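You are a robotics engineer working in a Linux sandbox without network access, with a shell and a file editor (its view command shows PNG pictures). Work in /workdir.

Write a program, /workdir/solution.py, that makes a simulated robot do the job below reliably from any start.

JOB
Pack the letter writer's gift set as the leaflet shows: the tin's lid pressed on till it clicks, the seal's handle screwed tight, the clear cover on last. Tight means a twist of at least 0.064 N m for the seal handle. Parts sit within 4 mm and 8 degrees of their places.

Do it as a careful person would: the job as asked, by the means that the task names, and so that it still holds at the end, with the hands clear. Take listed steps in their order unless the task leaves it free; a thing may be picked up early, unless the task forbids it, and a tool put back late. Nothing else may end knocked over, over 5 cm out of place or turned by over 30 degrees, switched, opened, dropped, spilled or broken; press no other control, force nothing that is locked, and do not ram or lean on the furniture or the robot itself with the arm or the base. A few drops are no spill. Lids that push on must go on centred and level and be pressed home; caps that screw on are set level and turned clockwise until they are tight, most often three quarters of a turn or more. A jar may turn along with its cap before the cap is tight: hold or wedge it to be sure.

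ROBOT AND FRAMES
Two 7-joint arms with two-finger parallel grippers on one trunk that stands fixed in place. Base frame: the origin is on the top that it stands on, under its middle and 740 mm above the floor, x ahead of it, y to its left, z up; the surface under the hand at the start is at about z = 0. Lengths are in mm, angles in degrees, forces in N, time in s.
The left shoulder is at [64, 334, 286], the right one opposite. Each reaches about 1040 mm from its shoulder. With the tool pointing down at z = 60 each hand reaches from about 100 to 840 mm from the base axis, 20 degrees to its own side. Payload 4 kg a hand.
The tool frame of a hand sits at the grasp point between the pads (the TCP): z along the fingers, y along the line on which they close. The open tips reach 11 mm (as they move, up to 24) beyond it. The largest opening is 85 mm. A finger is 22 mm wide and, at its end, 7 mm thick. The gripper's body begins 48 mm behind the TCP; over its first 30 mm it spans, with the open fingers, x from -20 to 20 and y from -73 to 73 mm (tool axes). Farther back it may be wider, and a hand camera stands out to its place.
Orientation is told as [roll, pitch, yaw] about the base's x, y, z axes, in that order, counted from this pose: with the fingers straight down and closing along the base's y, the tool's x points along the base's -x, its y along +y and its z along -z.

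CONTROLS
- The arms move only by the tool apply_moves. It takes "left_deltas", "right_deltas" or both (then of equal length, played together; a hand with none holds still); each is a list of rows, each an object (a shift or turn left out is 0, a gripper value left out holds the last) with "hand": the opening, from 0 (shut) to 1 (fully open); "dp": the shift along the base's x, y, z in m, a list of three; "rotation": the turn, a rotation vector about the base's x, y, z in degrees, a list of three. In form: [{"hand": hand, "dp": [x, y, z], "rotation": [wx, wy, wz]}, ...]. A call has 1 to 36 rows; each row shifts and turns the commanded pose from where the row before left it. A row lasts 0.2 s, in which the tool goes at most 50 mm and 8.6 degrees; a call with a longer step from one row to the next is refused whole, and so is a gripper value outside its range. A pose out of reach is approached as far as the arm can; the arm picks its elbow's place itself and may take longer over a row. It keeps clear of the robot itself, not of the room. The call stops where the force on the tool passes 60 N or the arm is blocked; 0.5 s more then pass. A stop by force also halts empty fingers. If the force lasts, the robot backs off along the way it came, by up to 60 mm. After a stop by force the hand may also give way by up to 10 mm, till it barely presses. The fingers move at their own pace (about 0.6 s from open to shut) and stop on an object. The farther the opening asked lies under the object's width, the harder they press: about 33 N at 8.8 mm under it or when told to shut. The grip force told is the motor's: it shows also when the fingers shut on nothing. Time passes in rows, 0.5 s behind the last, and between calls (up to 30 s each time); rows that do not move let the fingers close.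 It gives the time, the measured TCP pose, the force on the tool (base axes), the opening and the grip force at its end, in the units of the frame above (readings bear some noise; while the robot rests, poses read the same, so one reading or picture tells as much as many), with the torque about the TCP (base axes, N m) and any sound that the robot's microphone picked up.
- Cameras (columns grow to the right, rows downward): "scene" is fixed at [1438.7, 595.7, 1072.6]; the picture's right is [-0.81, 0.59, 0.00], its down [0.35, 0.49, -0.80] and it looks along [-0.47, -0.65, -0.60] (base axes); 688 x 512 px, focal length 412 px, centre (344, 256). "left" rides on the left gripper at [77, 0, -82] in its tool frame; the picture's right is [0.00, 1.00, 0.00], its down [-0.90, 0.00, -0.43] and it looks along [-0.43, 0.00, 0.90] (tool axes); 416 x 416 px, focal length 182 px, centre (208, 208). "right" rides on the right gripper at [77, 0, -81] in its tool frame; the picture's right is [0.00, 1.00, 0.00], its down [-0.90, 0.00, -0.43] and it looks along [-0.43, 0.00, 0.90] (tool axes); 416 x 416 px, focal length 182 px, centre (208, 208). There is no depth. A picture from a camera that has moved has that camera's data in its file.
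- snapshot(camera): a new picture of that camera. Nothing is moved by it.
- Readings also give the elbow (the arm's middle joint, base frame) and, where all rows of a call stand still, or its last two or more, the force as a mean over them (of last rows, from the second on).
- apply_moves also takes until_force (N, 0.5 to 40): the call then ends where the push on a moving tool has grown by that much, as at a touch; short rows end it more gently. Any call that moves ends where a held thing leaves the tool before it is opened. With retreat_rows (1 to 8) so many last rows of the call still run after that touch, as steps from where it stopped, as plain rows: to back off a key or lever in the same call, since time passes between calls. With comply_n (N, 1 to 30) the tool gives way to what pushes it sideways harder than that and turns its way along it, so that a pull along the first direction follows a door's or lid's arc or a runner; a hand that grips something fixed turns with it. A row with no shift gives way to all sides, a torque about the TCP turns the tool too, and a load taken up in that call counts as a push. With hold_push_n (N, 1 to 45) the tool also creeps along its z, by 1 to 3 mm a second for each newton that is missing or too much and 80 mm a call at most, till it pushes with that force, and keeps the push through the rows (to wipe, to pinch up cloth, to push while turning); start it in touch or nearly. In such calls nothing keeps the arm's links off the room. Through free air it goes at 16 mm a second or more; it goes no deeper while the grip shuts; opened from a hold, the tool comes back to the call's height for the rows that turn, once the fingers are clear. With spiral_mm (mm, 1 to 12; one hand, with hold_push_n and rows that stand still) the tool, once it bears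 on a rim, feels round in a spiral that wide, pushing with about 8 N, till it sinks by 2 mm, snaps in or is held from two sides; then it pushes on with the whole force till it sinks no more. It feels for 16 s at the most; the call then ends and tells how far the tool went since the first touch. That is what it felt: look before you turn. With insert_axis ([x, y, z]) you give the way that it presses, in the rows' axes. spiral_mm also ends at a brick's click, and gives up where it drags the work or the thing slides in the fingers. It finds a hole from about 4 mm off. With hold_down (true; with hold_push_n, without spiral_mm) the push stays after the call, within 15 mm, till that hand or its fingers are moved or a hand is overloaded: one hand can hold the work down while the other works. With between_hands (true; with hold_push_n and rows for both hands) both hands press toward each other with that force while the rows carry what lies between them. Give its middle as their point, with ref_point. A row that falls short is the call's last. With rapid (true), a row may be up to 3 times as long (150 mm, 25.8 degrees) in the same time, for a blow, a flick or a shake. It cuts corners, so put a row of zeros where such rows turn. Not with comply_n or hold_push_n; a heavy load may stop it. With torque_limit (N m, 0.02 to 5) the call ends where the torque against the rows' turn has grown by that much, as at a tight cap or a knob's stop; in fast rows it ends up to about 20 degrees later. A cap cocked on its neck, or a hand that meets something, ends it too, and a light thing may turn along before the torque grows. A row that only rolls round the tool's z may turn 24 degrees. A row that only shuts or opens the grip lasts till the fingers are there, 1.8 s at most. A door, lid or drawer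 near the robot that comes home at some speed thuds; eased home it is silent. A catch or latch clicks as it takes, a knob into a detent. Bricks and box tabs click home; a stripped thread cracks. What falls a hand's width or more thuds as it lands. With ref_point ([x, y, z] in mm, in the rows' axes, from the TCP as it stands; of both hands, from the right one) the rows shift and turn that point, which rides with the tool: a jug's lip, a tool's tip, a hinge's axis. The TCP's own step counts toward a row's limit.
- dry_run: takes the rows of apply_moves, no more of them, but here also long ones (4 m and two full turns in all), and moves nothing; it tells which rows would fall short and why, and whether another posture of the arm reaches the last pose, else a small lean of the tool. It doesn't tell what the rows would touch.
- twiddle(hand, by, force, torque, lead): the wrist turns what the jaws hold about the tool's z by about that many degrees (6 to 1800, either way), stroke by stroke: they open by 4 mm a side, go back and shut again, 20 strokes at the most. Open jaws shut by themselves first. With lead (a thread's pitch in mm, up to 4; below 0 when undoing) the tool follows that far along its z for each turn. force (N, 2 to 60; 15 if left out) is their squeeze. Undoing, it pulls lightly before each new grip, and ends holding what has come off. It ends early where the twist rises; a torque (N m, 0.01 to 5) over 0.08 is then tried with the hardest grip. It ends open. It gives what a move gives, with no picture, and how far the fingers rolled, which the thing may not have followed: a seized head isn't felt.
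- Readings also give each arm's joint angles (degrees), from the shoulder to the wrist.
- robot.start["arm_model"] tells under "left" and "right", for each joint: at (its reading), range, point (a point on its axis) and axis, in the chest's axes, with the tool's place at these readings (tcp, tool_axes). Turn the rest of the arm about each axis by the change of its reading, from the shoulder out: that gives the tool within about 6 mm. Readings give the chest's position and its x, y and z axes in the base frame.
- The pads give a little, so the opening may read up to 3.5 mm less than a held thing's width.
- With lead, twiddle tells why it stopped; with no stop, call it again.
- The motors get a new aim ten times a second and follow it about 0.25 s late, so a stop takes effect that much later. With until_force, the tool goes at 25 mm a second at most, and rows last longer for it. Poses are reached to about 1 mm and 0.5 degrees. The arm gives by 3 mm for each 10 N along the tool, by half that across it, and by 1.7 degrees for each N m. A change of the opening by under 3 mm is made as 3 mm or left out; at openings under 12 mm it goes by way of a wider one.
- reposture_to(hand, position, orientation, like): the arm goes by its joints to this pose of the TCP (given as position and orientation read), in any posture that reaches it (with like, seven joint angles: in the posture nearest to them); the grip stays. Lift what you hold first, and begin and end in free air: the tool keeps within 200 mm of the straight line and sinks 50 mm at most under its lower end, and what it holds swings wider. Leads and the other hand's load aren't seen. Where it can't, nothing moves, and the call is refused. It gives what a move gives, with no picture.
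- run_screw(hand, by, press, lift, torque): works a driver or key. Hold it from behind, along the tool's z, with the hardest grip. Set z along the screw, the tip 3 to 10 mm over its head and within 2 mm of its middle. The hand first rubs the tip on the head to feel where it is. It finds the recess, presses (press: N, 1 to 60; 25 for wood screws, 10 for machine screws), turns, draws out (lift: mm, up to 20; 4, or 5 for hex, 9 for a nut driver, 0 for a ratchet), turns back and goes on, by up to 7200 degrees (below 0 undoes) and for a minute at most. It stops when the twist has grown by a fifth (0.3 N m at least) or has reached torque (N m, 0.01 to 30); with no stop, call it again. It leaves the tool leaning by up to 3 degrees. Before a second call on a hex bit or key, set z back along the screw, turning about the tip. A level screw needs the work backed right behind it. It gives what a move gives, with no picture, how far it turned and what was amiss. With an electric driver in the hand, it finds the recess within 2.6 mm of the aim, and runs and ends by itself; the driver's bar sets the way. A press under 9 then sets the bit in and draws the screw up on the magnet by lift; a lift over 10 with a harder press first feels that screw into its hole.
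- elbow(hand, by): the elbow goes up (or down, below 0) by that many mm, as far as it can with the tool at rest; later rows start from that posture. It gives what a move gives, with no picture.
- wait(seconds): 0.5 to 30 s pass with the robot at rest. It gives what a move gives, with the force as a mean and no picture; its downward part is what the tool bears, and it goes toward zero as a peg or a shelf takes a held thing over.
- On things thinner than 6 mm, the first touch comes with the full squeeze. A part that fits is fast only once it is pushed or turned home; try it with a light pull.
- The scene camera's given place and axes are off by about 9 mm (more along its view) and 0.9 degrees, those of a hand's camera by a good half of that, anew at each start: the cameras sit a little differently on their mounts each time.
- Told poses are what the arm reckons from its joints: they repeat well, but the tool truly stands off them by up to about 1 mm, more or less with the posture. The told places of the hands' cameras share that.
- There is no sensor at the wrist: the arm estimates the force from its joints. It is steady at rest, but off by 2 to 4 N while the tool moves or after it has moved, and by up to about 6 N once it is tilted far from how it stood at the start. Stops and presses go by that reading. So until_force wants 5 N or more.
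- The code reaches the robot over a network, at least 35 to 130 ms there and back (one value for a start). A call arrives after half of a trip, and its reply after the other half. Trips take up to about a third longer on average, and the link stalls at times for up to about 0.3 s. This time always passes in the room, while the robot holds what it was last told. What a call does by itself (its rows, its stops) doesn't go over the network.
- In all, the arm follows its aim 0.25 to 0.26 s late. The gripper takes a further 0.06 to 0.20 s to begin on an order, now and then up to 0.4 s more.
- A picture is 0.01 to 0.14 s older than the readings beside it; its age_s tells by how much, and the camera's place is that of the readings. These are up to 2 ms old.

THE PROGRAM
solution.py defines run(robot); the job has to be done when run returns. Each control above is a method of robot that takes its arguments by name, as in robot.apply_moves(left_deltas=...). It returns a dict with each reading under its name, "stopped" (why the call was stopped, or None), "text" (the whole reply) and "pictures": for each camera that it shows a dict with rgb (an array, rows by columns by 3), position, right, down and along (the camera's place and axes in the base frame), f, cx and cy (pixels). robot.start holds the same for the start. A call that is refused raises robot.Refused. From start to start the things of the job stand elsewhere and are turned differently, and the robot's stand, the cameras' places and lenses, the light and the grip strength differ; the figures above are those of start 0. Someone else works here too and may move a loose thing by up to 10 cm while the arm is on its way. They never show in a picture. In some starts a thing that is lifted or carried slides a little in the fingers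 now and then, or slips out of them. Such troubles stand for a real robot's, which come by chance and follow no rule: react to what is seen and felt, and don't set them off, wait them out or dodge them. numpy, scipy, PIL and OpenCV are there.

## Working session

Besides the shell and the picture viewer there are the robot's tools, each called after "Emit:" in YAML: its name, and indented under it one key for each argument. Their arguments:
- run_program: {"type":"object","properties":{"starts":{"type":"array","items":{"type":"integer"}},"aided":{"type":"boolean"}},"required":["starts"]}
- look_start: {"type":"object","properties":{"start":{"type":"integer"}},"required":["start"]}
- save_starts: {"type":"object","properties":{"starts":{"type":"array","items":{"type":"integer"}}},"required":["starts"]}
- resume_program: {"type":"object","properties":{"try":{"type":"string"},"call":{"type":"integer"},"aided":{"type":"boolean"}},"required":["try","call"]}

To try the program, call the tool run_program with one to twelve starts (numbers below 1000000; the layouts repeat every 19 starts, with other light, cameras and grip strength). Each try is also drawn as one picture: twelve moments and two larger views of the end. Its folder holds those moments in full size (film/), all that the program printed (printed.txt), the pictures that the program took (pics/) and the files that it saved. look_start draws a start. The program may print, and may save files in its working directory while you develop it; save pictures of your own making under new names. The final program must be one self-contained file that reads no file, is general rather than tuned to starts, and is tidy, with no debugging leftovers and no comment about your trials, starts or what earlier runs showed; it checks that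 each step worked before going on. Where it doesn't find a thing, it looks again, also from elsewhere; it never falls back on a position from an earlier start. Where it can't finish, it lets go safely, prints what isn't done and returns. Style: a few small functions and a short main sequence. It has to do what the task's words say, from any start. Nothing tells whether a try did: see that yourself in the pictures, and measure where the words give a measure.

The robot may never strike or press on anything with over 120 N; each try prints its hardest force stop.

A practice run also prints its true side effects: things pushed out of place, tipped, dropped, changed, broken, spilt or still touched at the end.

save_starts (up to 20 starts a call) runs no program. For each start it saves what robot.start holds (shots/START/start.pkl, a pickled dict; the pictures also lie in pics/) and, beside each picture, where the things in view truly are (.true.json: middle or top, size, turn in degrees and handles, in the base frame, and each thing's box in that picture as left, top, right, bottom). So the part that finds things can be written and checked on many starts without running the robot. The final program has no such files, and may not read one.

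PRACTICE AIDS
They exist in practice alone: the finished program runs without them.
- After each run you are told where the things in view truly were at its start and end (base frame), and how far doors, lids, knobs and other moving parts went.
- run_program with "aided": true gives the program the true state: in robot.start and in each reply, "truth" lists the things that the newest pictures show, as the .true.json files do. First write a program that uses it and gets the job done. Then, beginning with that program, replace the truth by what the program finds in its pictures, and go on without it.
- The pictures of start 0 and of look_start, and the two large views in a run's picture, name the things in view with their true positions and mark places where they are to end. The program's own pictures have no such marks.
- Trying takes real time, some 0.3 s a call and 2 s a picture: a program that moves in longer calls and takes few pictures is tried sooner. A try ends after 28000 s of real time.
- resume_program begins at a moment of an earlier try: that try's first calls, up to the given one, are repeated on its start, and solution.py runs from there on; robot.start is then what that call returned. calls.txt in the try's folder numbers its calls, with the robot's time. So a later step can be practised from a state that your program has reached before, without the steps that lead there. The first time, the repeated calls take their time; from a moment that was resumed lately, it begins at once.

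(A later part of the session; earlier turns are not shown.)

```bash
cd /workdir/dev; cat p3_view.py p4_parts.py
```

```text
# ---------------------------------------------------------------- pictures

class View:
    """A picture of a hand's camera, with the camera's place corrected by the hand's calibration."""

    def __init__(self, picture, hand):
        self.hand, self.tool, self.opening = hand, hand.pose, hand.opening
        self.told = np.eye(4)
        self.told[:3] = np.array([picture[key] for key in ("right", "down", "along", "position")]).T
        self.focal, self.centre = picture["f"], np.array([picture["cx"], picture["cy"]]) - 0.5
        self.rgb = cv2.GaussianBlur(np.asarray(picture["rgb"], np.float32), (0, 0), 0.7)
        self.calibrate(hand.mount)

    def calibrate(self, mount):
        self.camera = nudged(self.told, mount)
        self.eye = self.camera[:3, 3]

    def project(self, points):
        local = (points - self.eye) @ self.camera[:3, :3]
        return self.centre + self.focal * local[..., :2] / np.maximum(local[..., 2:], 1.0)

    def ground(self, pixels, z=0.0):
        """Where the rays through the pixels meet the level z."""
        slope = (np.asarray(pixels, float) - self.centre) / self.focal
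        rays = np.concatenate([slope, np.ones_like(slope[..., :1])], -1) @ self.camera[:3, :3].T
        return self.eye + rays * (z - self.eye[2]) / np.minimum(rays[..., 2:], -1e-3)

    def mask(self, solids, grow=0):
        """The pixels that convex solids cover."""
        mask = np.zeros(self.rgb.shape[:2], np.uint8)
        for solid in solids:
            pixels = self.project(solid[(solid - self.eye) @ self.camera[:3, 2] > 15])
            if len(pixels) > 2:
                cv2.fillConvexPoly(mask, cv2.convexHull(np.round(pixels * 8).astype(np.int32)), 1, shift=3)
        return grown(mask, grow)

    @cached_property
    def free(self):
        """The pixels that the hand's own gripper does not hide."""
        points = apply(self.tool, finger_points(round(self.opening))).reshape(-1, 2, 15, 3)
        hidden = self.mask(points[first:first + 2, side].reshape(-1, 3)
                           for side in (0, 1) for first in range(len(points) - 1))
        hidden[320:] = hidden[0] = hidden[:, [0, -1]] = True
        return ~grown(hidden, 2)

    @cached_property
    def hsv(self):
        """Hue, saturation and value, evened out so that the table has TABLE_COLOUR everywhere."""
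        ratio, cast = self.compare(self.hand.table_colour)
        is_table = (np.exp(-(cast / 0.05) ** 2) * self.free)[..., None]
        near = cv2.GaussianBlur(np.dstack([ratio * is_table, is_table]).astype(np.float32), (0, 0), 22) + 0.02
        evened = ratio * near[..., 3:] / near[..., :3] * TABLE_COLOUR
        return cv2.cvtColor(evened.astype(np.float32), cv2.COLOR_RGB2HSV)

    def compare(self, colour):
        """Each pixel's ratio to a colour, and how far it is from being that colour in some light or shade."""
        ratio = (self.rgb + 4) / (colour + 4)
        return ratio, np.where(ratio.mean(2) > 0.5, np.ptp(ratio, axis=2) / ratio.mean(2), 1.0)

    def coloured(self, *names):
        hue, saturation, value = np.moveaxis(self.hsv, 2, 0)
        return np.any([((hue - h0) % 360 <= h1 - h0) & (s0 <= saturation) & (saturation <= s1) & (v0 <= value) & (value <= v1)
                       for h0, h1, s0, s1, v0, v1 in map(COLOURS.get, names)], axis=0)


def grown(mask, pixels):
    """The mask made wider, or narrower for a count below zero."""
    kernel = cv2.getStructuringElement(cv2.MORPH_ELLIPSE, (2 * abs(pixels) + 1,) * 2)
    return (cv2.dilate if pixels > 0 else cv2.erode)(mask.astype(np.uint8), kernel) > 0


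def sample(image, pixels, mode=cv2.INTER_LINEAR):
    pixels = np.clip(pixels, -1e4, 1e4).astype(np.float32)
    if pixels.ndim == 2:
        return sample(image, pixels[None], mode)[0]
    return cv2.remap(image, pixels[..., 0], pixels[..., 1], mode)


def within(mask, pixels):
    return sample(mask.view(np.uint8), pixels, cv2.INTER_NEAREST) > 0


def find_steps(image, pixels, normals, reach, level):
    """Looks along each normal for the steepest rise in level(colours); returns its pixel and its strength."""
    along = np.arange(-reach - 1.0, reach + 1.01, 0.25)
    profile = level(sample(image, pixels[:, None] + along[:, None] * normals[:, None], cv2.INTER_CUBIC))
    response, along = profile[:, 4:] - profile[:, :-4], along[2:-2]
    best = response.argmax(1)
    inner = np.clip(best, 2, len(along) - 3)
    before, peak, after = (response[np.arange(len(best)), inner + k] for k in (-2, 0, 2))
    offset = along[inner] + 0.25 * (before - after) / np.minimum(before - 2 * peak + after, -1e-3)
    return pixels + np.clip(offset, -reach, reach)[:, None] * normals, np.where(best == inner, peak, 0.0)


def contrast(colours):
    """The greatest difference so far from the colour at which each row begins."""
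    return np.maximum.accumulate(np.linalg.norm(colours - colours[:, :1], axis=2), axis=1)


def rectangle_rim(x, y, length, width, spacing=5.0):
    """Points on a level rectangle's sides with their outward normals."""
    rims = []
    for axis, sign in itertools.product((0, 1), (-1, 1)):
        half, across = (length / 2, width / 2)[axis], (width / 2, length / 2)[axis] - 2.5
        rim = np.zeros((int(2 * across / spacing) + 1, 4))
        rim[:, axis], rim[:, 1 - axis], rim[:, 2 + axis] = sign * half, np.linspace(-across, across, len(rim)), sign
        rims.append(rim + [x, y, 0, 0])
    return np.vstack(rims)


def tray_rims():
    """Points on the edges of the tray's top, with normals that point onto the bright top."""
    circle = ring(1.0, 0)[:, :2]
    rims = np.vstack([rectangle_rim(0, 0, *TRAY_SIZE) * [1, 1, -1, -1], rectangle_rim(*DIE_POCKET, 25.8, 25.8),
                      *[rectangle_rim(*pocket, 31.7, 31.7) for pocket in BOTTLE_POCKETS],
                      *[rectangle_rim(*pocket, 71.8, 16.8) for pocket in STICK_POCKETS],
                      np.c_[TIN_POCKET + 19.7 * circle, circle]])
    return np.c_[rims[:, :2], np.full(len(rims), TRAY_TOP)], np.c_[rims[:, 2:], np.zeros(len(rims))]


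RIM_POINTS, RIM_NORMALS = tray_rims()


def match_rims(view, free, tray, reach):
    """Pairs points of the tray's rims with the edges that a picture shows."""
    pixels = view.project(apply(tray, RIM_POINTS))
    along = view.project(apply(tray, RIM_POINTS + 0.1 * np.cross([0, 0, 1], RIM_NORMALS))) - pixels
    onto = view.project(apply(tray, RIM_POINTS + 0.1 * RIM_NORMALS)) - pixels
    normals = unit(along[:, ::-1] * [1, -1])
    normals *= np.sign((normals * onto).sum(1, keepdims=True))
    found, strength = find_steps(view.rgb, pixels, normals, reach, lambda colours: colours.mean(2))
    good = (strength > 5) & within(free, pixels)
    return RIM_POINTS[good], found[good], normals[good]


def level_change(x, y, yaw):
    return np.array([x, y, 0, 0, 0, yaw])


def fit_tray(views, tray, reaches, mount=None, hiding=()):
    """Fits the tray's pose, and the camera's mount if one is given; also tells what share of the rims fits."""
    def misses(unknown):
        moved = nudged(tray, level_change(*unknown[:3]))
        if mount is not None:
            for view in views:
                view.calibrate(unknown[3:])
        return np.concatenate([((view.project(apply(moved, points)) - found) * normals).sum(1)
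                               for view, (points, found, normals) in zip(views, matches)])

    unknown = np.zeros(3) if mount is None else np.r_[np.zeros(3), mount]
    stiffness = [0.3, 0.3, 3.0] if mount is None else [0.1, 0.1, 0.3, 0.4, 0.4, 0.4, 3.0, 3.0, 3.0]
    frees = [view.free & ~view.mask(hiding, 1) for view in views]
    for reach in reaches:
        moved = nudged(tray, level_change(*unknown[:3]))
        matches = [match_rims(view, free, moved, reach) for view, free in zip(views, frees)]
        unknown, miss = solve(misses, unknown, reach / 5, stiffness)
    shown = sum(within(free, view.project(apply(moved, RIM_POINTS))).sum() for view, free in zip(views, frees))
    return nudged(tray, level_change(*unknown[:3])), unknown[3:], np.sum(np.abs(miss) < 0.6) / max(shown, 80)


def tray_pattern(scale):
    """The tray's top as seen from above: bright, with dark pockets."""
    pattern = np.zeros((170, 250), np.float32)
    pattern[10:160, 10:240] = 1
    pockets = [(p, 32, 32) for p in BOTTLE_POCKETS] + [(p, 72, 17) for p in STICK_POCKETS] + [(DIE_POCKET, 26, 26)]
    for (x, y), length, width in pockets:
        pattern[int(85 + x - length / 2):int(85 + x + length / 2), int(125 + y - width / 2):int(125 + y + width / 2)] = 0
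    for (x, y), radius in ((TIN_POCKET, 20), (POST, 14)):
        cv2.circle(pattern, (int(125 + y), int(85 + x)), radius, 0, -1)
    return cv2.resize(pattern, None, fx=1 / scale, fy=1 / scale, interpolation=cv2.INTER_AREA)


def search_tray(view, scale=3.0):
    """The pose of the best match for the tray anywhere in a picture."""
    pattern, grey, finds = tray_pattern(scale), view.rgb.mean(2), []
    span = np.arange(-480, 480, scale)
    plane = lattice(span, span, [TRAY_TOP]).reshape(len(span), len(span), 3)
    for yaw in range(0, 360, 4):
        points = apply(frame(*view.ground([208, 150])[:2], 0, yaw), plane)
        top = sample(grey, view.project(points))
        likeness = cv2.matchTemplate(np.where(top > 0, top, 100).astype(np.float32), pattern, cv2.TM_CCOEFF_NORMED)
        row, column = np.unravel_index(likeness.argmax(), likeness.shape)
        middle = points[row + pattern.shape[0] // 2, column + pattern.shape[1] // 2]
        finds.append((likeness[row, column], frame(*middle[:2], 0, yaw)))
    return max(finds, key=lambda find: find[0])[1]


def learn_colours(views, tray):
    """Notes the colours that a hand's camera gives to the tray's top and to the table round it."""
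    def colour_at(points):
        pixels = [view.project(apply(tray, points)) for view in views]
        colours = np.vstack([sample(view.rgb, spots)[within(view.free, spots)] for view, spots in zip(views, pixels)])
        brightness = colours.mean(1, keepdims=True)
        return np.median(colours / brightness, axis=0) * np.median(brightness)

    hand, rim = views[0].hand, rectangle_rim(0, 0, TRAY_SIZE[0] + 70, TRAY_SIZE[1] + 70)
    hand.table_colour, hand.tray_colour = colour_at(rim[:, :3] * [1, 1, 0]), colour_at(RIM_POINTS + 4 * RIM_NORMALS)


def find_leaflet(views, tray):
    """The leaflet's pose: paper, which is paler than the table, within its edges and none beyond them."""
    width, height = LEAFLET_SIZE
    along, up = np.linspace(-0.48, 0.48, 30) * width, np.linspace(0.03, 0.6, 12) * height
    inside = np.vstack([lattice([0], along, [5]), lattice([0], (5 - width / 2, width / 2 - 5), up)])
    outside = np.vstack([lattice([5], along, [-5]), lattice([0], (-5 - width / 2, width / 2 + 5), up)])
    best = np.array([-140.0, 0.0, 0.0])
    for steps in ((8, 8, 2.5), (2, 1, 0.7)):
        trials = best + lattice(np.arange(-8, 9), np.arange(-18, 19), np.arange(-6, 7)) * steps
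        poses = [tray @ frame(x, y, 0, yaw, -LEAFLET_LEAN) for x, y, yaw in trials]
        inner, outer = (np.array([apply(pose, points) for pose in poses]) for points in (inside, outside))
        score = np.zeros(len(poses))
        for view in views:
            pale = np.clip((0.26 - view.hsv[..., 1]) / 0.06, 0, 1)
            a, b = view.project(inner), view.project(outer)
            score += ((sample(pale, a) - sample(pale, b)) * within(view.free, a) * within(view.free, b)).sum(1)
        best = trials[score.argmax()]
    return poses[score.argmax()]


# ---------------------------------------------------------------- the parts in pictures

LIKE_ENOUGH, MERIT_ENOUGH, WORTH_A_TRY = 0.55, 1.15, 0.6

# How stiffly a fit holds the shifts along and the turns about the base's axes.
RESTING = np.array([0.02, 0.02, 1e3, 1e3, 1e3, 0.02])
FALLEN = np.array([0.05, 0.05, 0.05, 0.04, 0.04, 0.02])
PLUMB = np.array([1e3, 1e3, 0.05, 1e3, 1e3, 0.3])


def hidden(bench, view, part):
    """The pixels that other things cover; a small part covers only those that show its colours."""
    mask = view.mask([*bench.fixtures(), bench.post_solid()], 2)
    for other in bench.known():
        if other is not part and (covered := view.mask(other.solids(), 2)).any():
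            mask |= covered if other.shape is COVER else covered & grown(view.coloured(*other.all_colours()), 1)
    return mask


class Sight:
    """What one view can tell about one part."""

    def __init__(self, bench, view, part):
        self.view, self.part = view, part
        self.tray_top = view.mask([apply(bench.tray, block(*TRAY_SIZE, 0) + [0, 0, TRAY_TOP])])
        tray_sides = view.mask(bench.tray_solids(), 2) & ~grown(self.tray_top, -1)
        bare_tray = self.tray_top & (view.compare(view.hand.tray_colour)[1] < 0.04)
        self.free = view.free & ~tray_sides & ~hidden(bench, view, part)
        self.marks = [view.coloured(*group) & ~bare_tray for group in part.marks]
        self.own = view.coloured(*part.all_colours()) & ~bare_tray
        self.evidence = np.select([self.own, bare_tray | view.coloured("table")], [1.0, 0.0], 0.45).astype(np.float32)

    def sees_top(self, pose):
        return bool(apply(inv(pose), self.view.eye)[2] > self.part.shape.size[2])

    def silhouette(self, pose):
        """The pixels that the part covers, without what lies under the tray's top."""
        shape = self.part.shape
        solids = [apply(pose, solid) for solid in shape.solids]
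        mask = self.view.mask(solids)
        if (mask & self.tray_top).any():
            mask &= ~self.tray_top | self.view.mask(np.maximum(solid, [-np.inf, -np.inf, TRAY_TOP])
                                                    for solid in solids if solid[:, 2].max() > TRAY_TOP)
        if shape.hole:
            mask &= ~self.view.mask([apply(pose, ring(shape.hole, shape.size[2] * self.sees_top(pose)))])
        return mask

    def shown(self, pose):
        """The share of the part that would be in view."""
        return within(self.free, self.view.project(apply(pose, np.vstack(self.part.shape.solids)))).mean()

    def likeness(self, pose, spill=1.5, marked=True):
        """Near 1 if the part's colours fill its silhouette and end at its outline, and if its marks show."""
        mask = self.silhouette(pose)
        inside, around = grown(mask, -1) & self.free, grown(mask, 4) & ~grown(mask, 1) & self.free
        if inside.sum() < 12 or not around.any():
            return 0.0
        amiss = 1 - min(self.marks[-1][inside].mean() / 0.12, 1.0)
        amiss += sum(self.misplaced(mark & inside, pose) for mark in self.marks[:-1])
        return self.evidence[inside].mean() - spill * self.own[around].mean() - 0.6 * marked * amiss

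    def misplaced(self, mark, pose):
        """Near 0 if a mark shows in the middle of the part's top, as far as that faces the camera, and nowhere else."""
        length, _, height = self.part.shape.size
        facing = np.clip(unit(apply(inv(pose), self.view.eye) - [0, 0, height])[2] / 0.6, 0, 1)
        top = self.view.mask([apply(pose, ring(0.4 * length, height - 3))] * self.sees_top(pose)) & self.free
        lacking = facing * max(1 - np.sum(mark & top) / max(0.2 * top.sum(), 1), 0)
        return lacking + np.sum(mark & ~top) / max(mark.sum(), 0.12 * self.silhouette(pose).sum())

    def steps(self, pose, reach):
        """Points of the part's outline that are in view, the steps that the picture shows near them, and their strengths."""
        points, normals = map(np.vstack, zip(*[outline(self.view, solid, pose) for solid in self.part.shape.solids]))
        pixels = self.view.project(apply(pose, points))
        if reach > 2:
            found, strength = find_steps(cv2.blur(self.evidence, (3, 3)), pixels, -normals, reach, lambda own: 50 * own)
        else:
            found, strength = find_steps(self.view.rgb, pixels, -normals, reach, contrast)
        sunk = within(self.tray_top, pixels) & (apply(pose, points)[:, 2] < TRAY_TOP - 1)
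        seen = within(self.free, pixels) & ~sunk & ~within(self.silhouette(pose), pixels + 2 * normals)
        return points[seen], found[seen], normals[seen], strength[seen]

    def edges(self, pose, reach):
        *pairs, strength = self.steps(pose, reach)
        return [column[strength > 5] for column in pairs]

    def agreement(self, pose):
        """The share of the part's outline that lies on steps in the picture."""
        points, found, _, strength = self.steps(pose, 2)
        miss = np.linalg.norm(self.view.project(apply(pose, points)) - found, axis=1)
        return np.sum((strength > 5) / (1 + miss ** 4)) / max(len(miss), 10)

    def blobs(self):
        """The middle of each patch of the part's colours, with its area."""
        for mask in (self.own,) if np.array_equal(self.own, self.marks[0]) else (self.own, self.marks[0]):
            patches = grown(grown(mask & self.free, 1), -1).astype(np.uint8)
            for left, top, width, height, area in cv2.connectedComponentsWithStats(patches)[2][1:]:
                if area > 25:
                    yield np.array([left + (width - 1) / 2, top + (height - 1) / 2]), area


def outline(view, solid, pose, count=64):
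    """Points of a convex solid that lie on its outline, with their outward normals in the picture."""
    pixels = view.project(apply(pose, solid))
    order = cv2.convexHull(pixels.astype(np.float32), returnPoints=False)[:, 0]
    order = np.r_[order, order[0]]
    sides = np.diff(pixels[order], axis=0)
    ends = np.r_[0, np.cumsum(np.linalg.norm(sides, axis=1))]
    along = np.arange(0.5, ends[-1], max(ends[-1] / count, 1.5))
    points = np.column_stack([np.interp(along, ends, column) for column in solid[order].T])
    return points, unit(sides[np.searchsorted(ends, along) - 1][:, ::-1] * [1, -1])


def fit_part(sights, pose, stiffness, reaches=(6, 3, 2, 1.5)):
    """The pose near the given one whose outline best matches the pictures."""
    pivot = frame(*apply(pose, sights[0].part.shape.bulk))

    def changed(change):
        return nudged(pivot, change) @ inv(pivot) @ pose

    def misses(change):
        moved = changed(change)
        return np.concatenate([((sight.view.project(apply(moved, points)) - found) * normals).sum(1) + change[6]
                               for sight, (points, found, normals) in zip(sights, matches)])

    change = np.zeros(7)    # shift, turn, and by how many pixels the part looks swollen
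    for reach in reaches:
        matches = [sight.edges(changed(change), reach) for sight in sights]
        change, _ = solve(misses, change * [1, 1, 1, 1, 1, 1, 0], reach / 2.5, np.r_[stiffness, 1.0])
    return changed(change)


def judge(sights, pose, stiffness, reaches=(6, 3, 2, 1.5)):
    """Fits a pose to the sights that show it; gives (likeness, pose)."""
    sights = [sight for sight in sights if sight.shown(pose) > 0.6]
    if not sights:
        return 0.0, pose
    pose = fit_part(sights, pose, stiffness, reaches)
    return np.mean([sight.likeness(pose) * (sight.shown(pose) > 0.5) for sight in sights]), pose


def likely_rests(part):
    """The tilts to try for a part: the one that it has, the usual one, or all if it has gone astray."""
    if part.pose is not None:
        return [min(part.shape.rests, key=lambda rest: abs(rest - tilt(part.pose)))]
    return part.shape.rests[:1] if part.last_seen is None else part.shape.rests


def resting_attitudes(part, rest):
    """Poses that lay the part on z = 0 at a tilt, turned all ways."""
    turns = part.shape.turns
    yaws = range(0, 360, 15) if rest else range(0, 360 // turns if turns else 1, 10)
    return [part.on_table(frame(yaw=yaw, pitch=rest)) for yaw in yaws]


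def tumbled_attitudes(part):
    """Poses that tip the part any way in which it may have come to lie."""
    turns, tilts = part.shape.turns, range(30, max(*part.shape.rests, 30) + 10, 30)
    tips = [np.eye(4)] + [frame(yaw=way, pitch=tipped) @ frame(yaw=-way) for tipped in tilts for way in range(0, 360, 30)]
    return [tip @ frame(yaw=yaw) for tip in tips for yaw in range(0, 360 // turns if turns else 1, 30)]


def resting_finds(bench, sights):
    """Poses on the table that explain patches of the part's colours, as (likeness, pose)."""
    part = sights[0].part
    finds = [] if part.pose is None else [judge(sights, part.pose, RESTING)]
    for sight, rest in itertools.product(sights, likely_rests(part)):
        attitudes = resting_attitudes(part, rest)
        for pixel, area in sight.blobs():
            spot = sight.view.ground(pixel, TRAY_TOP)
            if not bench.in_work_area(spot) or bench.beside_tray(spot) < 0:
                continue
            height = apply(attitudes[0], part.shape.bulk)[2]
            poses = [part.centred(attitude, sight.view.ground(pixel, height)) for attitude in attitudes]
            if not 0.12 < area / max(sight.silhouette(poses[0]).sum(), 1) < 4:
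                continue
            if len(sights) > 1 and any(likeness > 0.8 and gap(poses[0], pose) < 8 and abs(tilt(pose) - rest) < 1
                                       for likeness, pose in finds):
                continue
            finds += [judge(sights, pose, RESTING) for pose in sorted(poses, key=sight.likeness)[-2:]
                      if sight.likeness(pose) > 0.2]
    return finds


def find_parts(bench, parts, views):
    """Gives each of the parts the best pose on the table that no better match takes; the cover first, as it hides others."""
    for group in ([part for part in parts if part.shape is COVER], [part for part in parts if part.shape is not COVER]):
        finds = [(likeness, part, pose) for part in group
                 for likeness, pose in resting_finds(bench, [Sight(bench, view, part) for view in views])]
        for part in group:
            part.lose()
        for likeness, part, pose in sorted(finds, key=lambda find: -find[0]):
            taken = any(other.pose is not None and np.linalg.norm(other.middle() - part.middle(pose)) < 20
                        for other in group)
            if likeness > LIKE_ENOUGH and part.pose is None and not taken:
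                part.pose = pose


def hot_spots(sights, centre, count=3):
    """The points round a centre at which all views most show a patch of the part's colours."""
    shape, span = sights[0].part.shape, np.arange(-160, 161, 4)
    points = lattice(span + centre[0], span + centre[1], np.arange(-12, 50, 3) + shape.bulk[2])
    votes = 0.0
    for sight in sights:
        scale = sight.view.focal / (sight.view.eye[2] - TRAY_TOP)
        filling = round(1.2 * shape.hole * scale)
        patches = np.mean([grown(grown(mask & sight.free, filling), -filling) for mask in (sight.own, sight.marks[0])], 0)
        peaks = cv2.GaussianBlur(patches, (0, 0), 14 * scale) - cv2.GaussianBlur(patches, (0, 0), 42 * scale)
        votes += sample(peaks, sight.view.project(points).reshape(len(span), -1, 2)).ravel()
    for _ in range(count):
        spot = points[votes.argmax()]
        votes[np.linalg.norm((points - spot)[:, :2], axis=1) < 30] = -1.0
        yield spot


def fallen_finds(bench, sights, centre):
    """Poses of a part that may lie any way up, on the tray or leaning on something, as (merit, pose)."""
    def best_fits(poses, stiffness, bonus):
        poses = sorted(poses, key=lambda pose: sum(sight.likeness(pose) for sight in sights))[-6:]
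        for likeness, pose in (judge(sights, pose, stiffness, (9, 6, 3, 3, 2, 1.5)) for pose in poses):
            if bench.has_room(part, pose):
                yield likeness + np.mean([sight.agreement(pose) for sight in sights]) + bonus, pose

    part = sights[0].part
    for spot in filter(bench.in_work_area, hot_spots(sights, centre)):
        yield from best_fits([part.centred(attitude, spot) for attitude in tumbled_attitudes(part)], FALLEN, 0.0)
        levels = (POCKET_FLOOR, TRAY_TOP) if bench.beside_tray(spot) < 0 else (0.0,)
        for level, rest in itertools.product(levels, part.shape.rests):
            poses = [at_height(part.centred(pose, spot), level + pose[2, 3]) for pose in resting_attitudes(part, rest)]
            yield from best_fits(poses, RESTING, 0.15)


def find_fallen(bench, part, views, centre, enough):
    """Gives the part the best pose round a centre, if that has merit enough."""
    part.lose()
    finds = fallen_finds(bench, [Sight(bench, view, part) for view in views], centre)
    merit, pose = max(finds, key=lambda find: find[0], default=(0.0, None))
    part.pose = pose if merit > enough else None
```

```bash
cd /workdir/dev; cat p5_plan.py
```

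```text
# ---------------------------------------------------------------- free room and ways through it

MARGIN_COSTS = {14.0: 0.0, 8.0: 0.4, 4.0: 1.6, 1.5: 5.0}
HEADROOM = 19.0


class Terrain:
    """The height of all that stands on the table, as one map for each margin kept round things."""
    CORNER, CELLS = np.array([-400, -1000]), (1600, 2000)

    def __init__(self, bench, leave_out=()):
        left_out = [part.name for part in leave_out]
        solids = bench.fixtures() + [solid + [0, 0, 1.5] for part in bench.known() if part.name not in left_out
                                     for solid in part.solids()]
        self.unknown = max([part.shape.size[2] + 2.0 for part in bench.missing()], default=0.0)
        if bench.leaflet is None:
            self.unknown = TALLEST
        else:
            beyond = apply(bench.tray, block(900, 300, TALLEST) + [0, WORK_AREA[1][1] + 195, 0])
            solids += [*bench.tray_solids(), bench.post_solid(), beyond]
        self.maps = {margin: np.zeros(self.CELLS, np.float32) for margin in MARGIN_COSTS}
        for solid in sorted(solids, key=lambda solid: solid[:, 2].max()):
            hull = cv2.convexHull(np.round((solid[:, :2] - self.CORNER)[:, ::-1] * 8).astype(np.int32))
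            for margin, heights in self.maps.items():
                cv2.fillConvexPoly(heights, hull, solid[:, 2].max(), shift=3)
                cv2.polylines(heights, [hull], True, solid[:, 2].max(), round(2 * margin), shift=3)

    def lack(self, points, margin=14.0, floor=0.0):
        """How far the points have to rise to be on top of everything."""
        rows, columns = np.clip(np.round(points[:, :2] - self.CORNER), 0, np.subtract(self.CELLS, 1)).astype(int).T
        return np.max(np.maximum(self.maps[margin][rows, columns], floor) - points[:, 2])

    def cramp(self, hand, pose, opening):
        """How tight it is for the hand at a pose; infinite where it would touch."""
        points = hand.hull(pose, opening)
        return next((cost for margin, cost in MARGIN_COSTS.items() if self.lack(points, margin) < 0), np.inf)

    def safe_height(self, hand, pose, load):
        """How high the tool has to travel here; an empty hand keeps above where any small part might be."""
        points = hand.hull(pose, load.width if load else hand.jaws)
        if load:
            length, width, height = load.part.shape.size
            sides = [np.linspace(-size / 2, size / 2, int(size / 20) + 2) for size in (length, width)]
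            points = np.vstack([points, apply(pose @ load.hold, lattice(*sides, (0, 0.7 * height)))])
        return pose[2, 3] + HEADROOM + self.lack(points, floor=max(self.unknown, 0.0 if load else 50.0))

    def hover(self, hand, pose, load=None):
        return at_height(pose, max(self.safe_height(hand, pose, load), pose[2, 3]))

    def routes(self, hand, start, goal, load=None):
        """Ways straight up, across and straight down to the goal, the shortest and lowest first."""
        found = []
        for bulge in (0, 70, -70, 150, -150, 250):
            poses = hand.swing(start, goal, bulge, CAREFUL if load else BRISK)
            heights = maximum_filter1d([self.safe_height(hand, pose, load) for pose in poses], 3)
            heights = np.minimum(np.maximum.accumulate(heights), np.maximum.accumulate(heights[::-1])[::-1])
            poses = [at_height(pose, max(height, pose[2, 3])) for pose, height in zip(poses, heights)]
            if all(map(hand.reaches, poses[1:])):
                way = [*poses[:1] * 2 * bool(poses[0][2, 3] > start[2, 3] + 1), *poses[1:],
                       *[poses[-1], goal] * bool(poses[-1][2, 3] > goal[2, 3] + 0.01)]
                length = sum(np.linalg.norm((b - a)[:3, 3]) for a, b in itertools.pairwise([start, *way]))
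                found.append((length + 4 * bool(load) * heights.mean(), way))
        return [way for _, way in sorted(found, key=lambda option: option[0])]


def make_way(bench, hand=None):
    """Keeps the elbows up, and sends all hands but the given one back to their own sides."""
    for other in bench.hands:
        other.lift_elbow()
        if other is not hand and np.linalg.norm((other.pose - other.home)[:3, 3]) > 10:
            follow(other, Terrain(bench).routes(other, other.aim, other.home))


def follow(hand, routes):
    way = next(filter(hand.can_follow, routes), None)
    if way is None:
        raise Trouble(f"the {hand.side} hand has no way there")
    hand.move(*way)


def travel(bench, hand, goal):
    make_way(bench, hand)
    follow(hand, Terrain(bench).routes(hand, hand.aim, goal))


def carry(bench, hand, target):
    """Brings the held part over a pose, clear of all that is there."""
    make_way(bench, hand)
    terrain = Terrain(bench, [hand.load.part])
    goal = terrain.hover(hand, target @ inv(hand.load.hold), hand.load)
    follow(hand, terrain.routes(hand, hand.aim, goal, hand.load))


def look_at(bench, spot, height, hands=None, yaw=None, beyond=0.0):
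    """A picture of a spot, with the tool at about the given height and yaw and the camera over the spot or beyond it."""
    terrain, options = Terrain(bench), []
    for hand, rise, turn, slant in itertools.product(hands or bench.hands, (0, 40, 90), range(-180, 180, 20), (0, 60)):
        pose = frame(*spot[:2], height + rise, (yaw or 0.0) + turn) @ frame(CAMERA_AHEAD - beyond - slant) @ DOWN
        cost = hand.strain(pose) + rise / 40 + slant / 30 + gap(hand.pose, pose) / 500
        if np.isfinite(cost) and terrain.safe_height(hand, pose, None) < pose[2, 3] + 6:
            options.append((cost + (yaw is not None) * abs(turn) / 40, hand, pose))
    for _, hand, pose in sorted(options, key=lambda option: option[0])[:10]:
        make_way(bench, hand)
        way = next(filter(hand.can_follow, terrain.routes(hand, hand.aim, pose)[:2]), None)
        if way:
            hand.move(*way)
            return hand.look()
    raise Trouble("no hand can look there")


# ---------------------------------------------------------------- choosing a grip

@dataclass
class Plan:
    part: Part
    hand: Hand
    grasp: np.ndarray       # the tool's pose
    width: float            # between the part's faces
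    span: float             # across the part as it lies
    hold: np.ndarray        # the part's pose in the tool's frame
    target: np.ndarray      # the part's pose at the end
    direct: bool            # whether that is its place in the tray


def squared(part):
    """The poses that the part may have once the fingers have turned a pair of its faces upright."""
    pose, attitudes = part.pose, [part.pose]
    if part.shape is STICK:
        attitudes = [frame(yaw=heading(pose[:, 0]), pitch=-np.degrees(np.arcsin(pose[2, 0])))]
    elif part.lies():
        yaws = range(0, 180, 30) if tilt(pose) > 170 else [heading(pose[:, 2])]
        attitudes = [frame(yaw=yaw, pitch=tilt(pose)) for yaw in yaws]
    return [part.centred(attitude, apply(pose, part.shape.bulk)) for attitude in attitudes]


def grasps(part):
    """Tool poses that take the part between the pads, as (cost, pose, width, span, hold)."""
    shape, corners = part.shape, np.vstack(part.solids())
    if part.lies():
        turns, leans = (0, 180), (-50, -42, -34, -26, -12, 0, 12, 26, 40, 50, 60)
        height, below = shape.waist, min(shape.widths[0] / 2 - 1.5, 11)
    else:
        turns, leans = range(0, 360, 90 if len(shape.widths) > 1 else 30), (0, -15, 15, -30, 30)
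        height, below = shape.pinch + 5, 5
    rises = (0, 3.5) if part.is_settled() else (0, 3.5, 7)
    for pose, turn, lean, rise in itertools.product(squared(part), turns, leans, rises):
        width = shape.widths[turn // 90 % len(shape.widths)]
        depth = (below - rise - 11 * np.sin(np.radians(abs(lean)))) / np.cos(np.radians(lean))
        middle = frame(*apply(pose, [0, 0, height]), heading(pose[:, 1]) - 90 + turn, lean)
        grasp = middle @ DOWN @ frame(z=depth - tip_reach(width))
        span = np.clip(np.ptp(corners @ grasp[:3, 1]), width, min(1.4 * width, FULL_OPENING - 10))
        cost = 2 * (rise + span / min(shape.widths)) + (not part.lies()) * abs(lean) / 5
        yield cost, grasp, width, span, inv(grasp) @ pose


def over_tray(pose, width):
    """The tool pose, raised if need be so that the fingertips stay off the tray's top."""
    return shifted(pose, z=max(TRAY_TOP + 1.3 - apply(pose, finger_points(width))[:, 2].min(), 0.0))


def ranked_plans(bench, part, hands, targets, direct):
    """All ways to take the part to one of the targets, the best first."""
    around, there = Terrain(bench, [part]), Terrain(bench, [part, *bench.beneath(part) * direct])
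    steepest = 5 if direct and part.shape is HANDLE else 35 if direct else 66
    found = []
    for hand, (cost, grasp, width, span, hold) in itertools.product(hands, grasps(part)):
        cost += max(hand.strain(grasp), hand.strain(shifted(grasp, z=100))) + gap(hand.pose, grasp) / 1000
        cost += around.cramp(hand, grasp, span + 10)
        cost += 2 * sum(plan.hand is hand and np.abs(plan.grasp - grasp)[:3, :3].max() < 0.2 for plan in part.failed)
        for target in targets if np.isfinite(cost) else ():
            end = over_tray(target @ inv(hold), width) if direct else target @ inv(hold)
            yaw, lean, roll = tool_angles(end)
            if abs(roll) < 25 and abs(lean) < steepest and np.isfinite(hand.strain(end)):
                extra = hand.strain(end) + there.cramp(hand, end, width + 6) + gap(grasp, end) / 500 + abs(roll) / 3
                extra += max(abs(lean), abs(tool_angles(grasp)[1])) / 10 + abs(wrap(yaw - tool_angles(grasp)[0])) / 300
                found.append((cost + extra, Plan(part, hand, grasp, width, span, hold, target, direct)))
    return [plan for cost, plan in sorted(found, key=lambda option: option[0]) if np.isfinite(cost)]


def is_feasible(bench, plan):
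    """Whether the arm can go through the whole of a plan."""
    hand, terrain = plan.hand, Terrain(bench, [plan.part])
    make_way(bench, hand)
    there = terrain.routes(hand, hand.aim, plan.grasp)
    onward = terrain.routes(hand, plan.grasp, plan.target @ inv(plan.hold), Load(plan.part, plan.width, plan.hold))
    return bool(there and onward) and hand.can_follow(there[0] + onward[0])


def free_spots(bench, part):
    """Roomy spots on the table between the part and the tray."""
    terrain, radius = Terrain(bench, [part]), max(part.shape.size[:2]) / 2 + 22
    disc = np.vstack([ring(share * radius, 1.0) for share in (0.2, 0.6, 1.0)])
    spots = [spot for spot in apply(bench.tray, lattice(np.arange(-60, 181, 30), np.arange(-360, 421, 30), [0]))
             if terrain.lack(spot + disc) < 0]
    spots.sort(key=lambda spot: np.linalg.norm(spot - part.middle()) + np.linalg.norm(spot - bench.tray[:3, 3]))
    return spots[:18:3]


def options(bench, part, hands, stage):
    """A choice of plans that bring the part into its place (stage 0), or to a free spot, upright (1) or on its side (2)."""
    if stage == 0:
        turns = part.shape.turns or 12
        return ranked_plans(bench, part, hands, [bench.place(part) @ frame(yaw=360 * i / turns) for i in range(turns)], True)[:8]
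    attitude = part.on_table(frame(pitch=min(part.shape.rests, key=lambda rest: abs(rest - 90 * (stage - 1)))))
    attitude = shifted(attitude, *-part.middle(attitude)[:2])
    targets = [frame(*spot, yaw) @ attitude for spot in free_spots(bench, part) for yaw in range(0, 360, 45)]
    return ranked_plans(bench, part, hands, targets, False)[:60:4]


def plan_move(bench, part, hands, aside=False):
    """The most useful move that the arm can make and that leads on to the next, or None."""
    for stage in (0, 1) if part.is_settled() and not part.lies() and not aside else (1, 2):
        for plan in options(bench, part, hands, stage):
            leads_on = stage == 0 or options(bench, replace(part, pose=plan.target), bench.hands, stage - 1)
            if leads_on and is_feasible(bench, plan):
                return plan
    return None


def next_move(bench, part):
    """A plan for the part or, if no hand can get at it, one that takes a neighbour out of the way."""
    def clearance(other):
        return np.linalg.norm(other.middle() - part.middle()) - max(other.shape.size) / 2

    neighbours = [other for other in bench.known() if other is not part and not other.packed and clearance(other) < 70]
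    for thing in [part, *sorted(neighbours, key=clearance)]:
        if plan := plan_move(bench, thing, bench.hands, aside=thing is not part):
            return plan
    part.lose()
    raise Trouble("no hand can take it where it lies")
```

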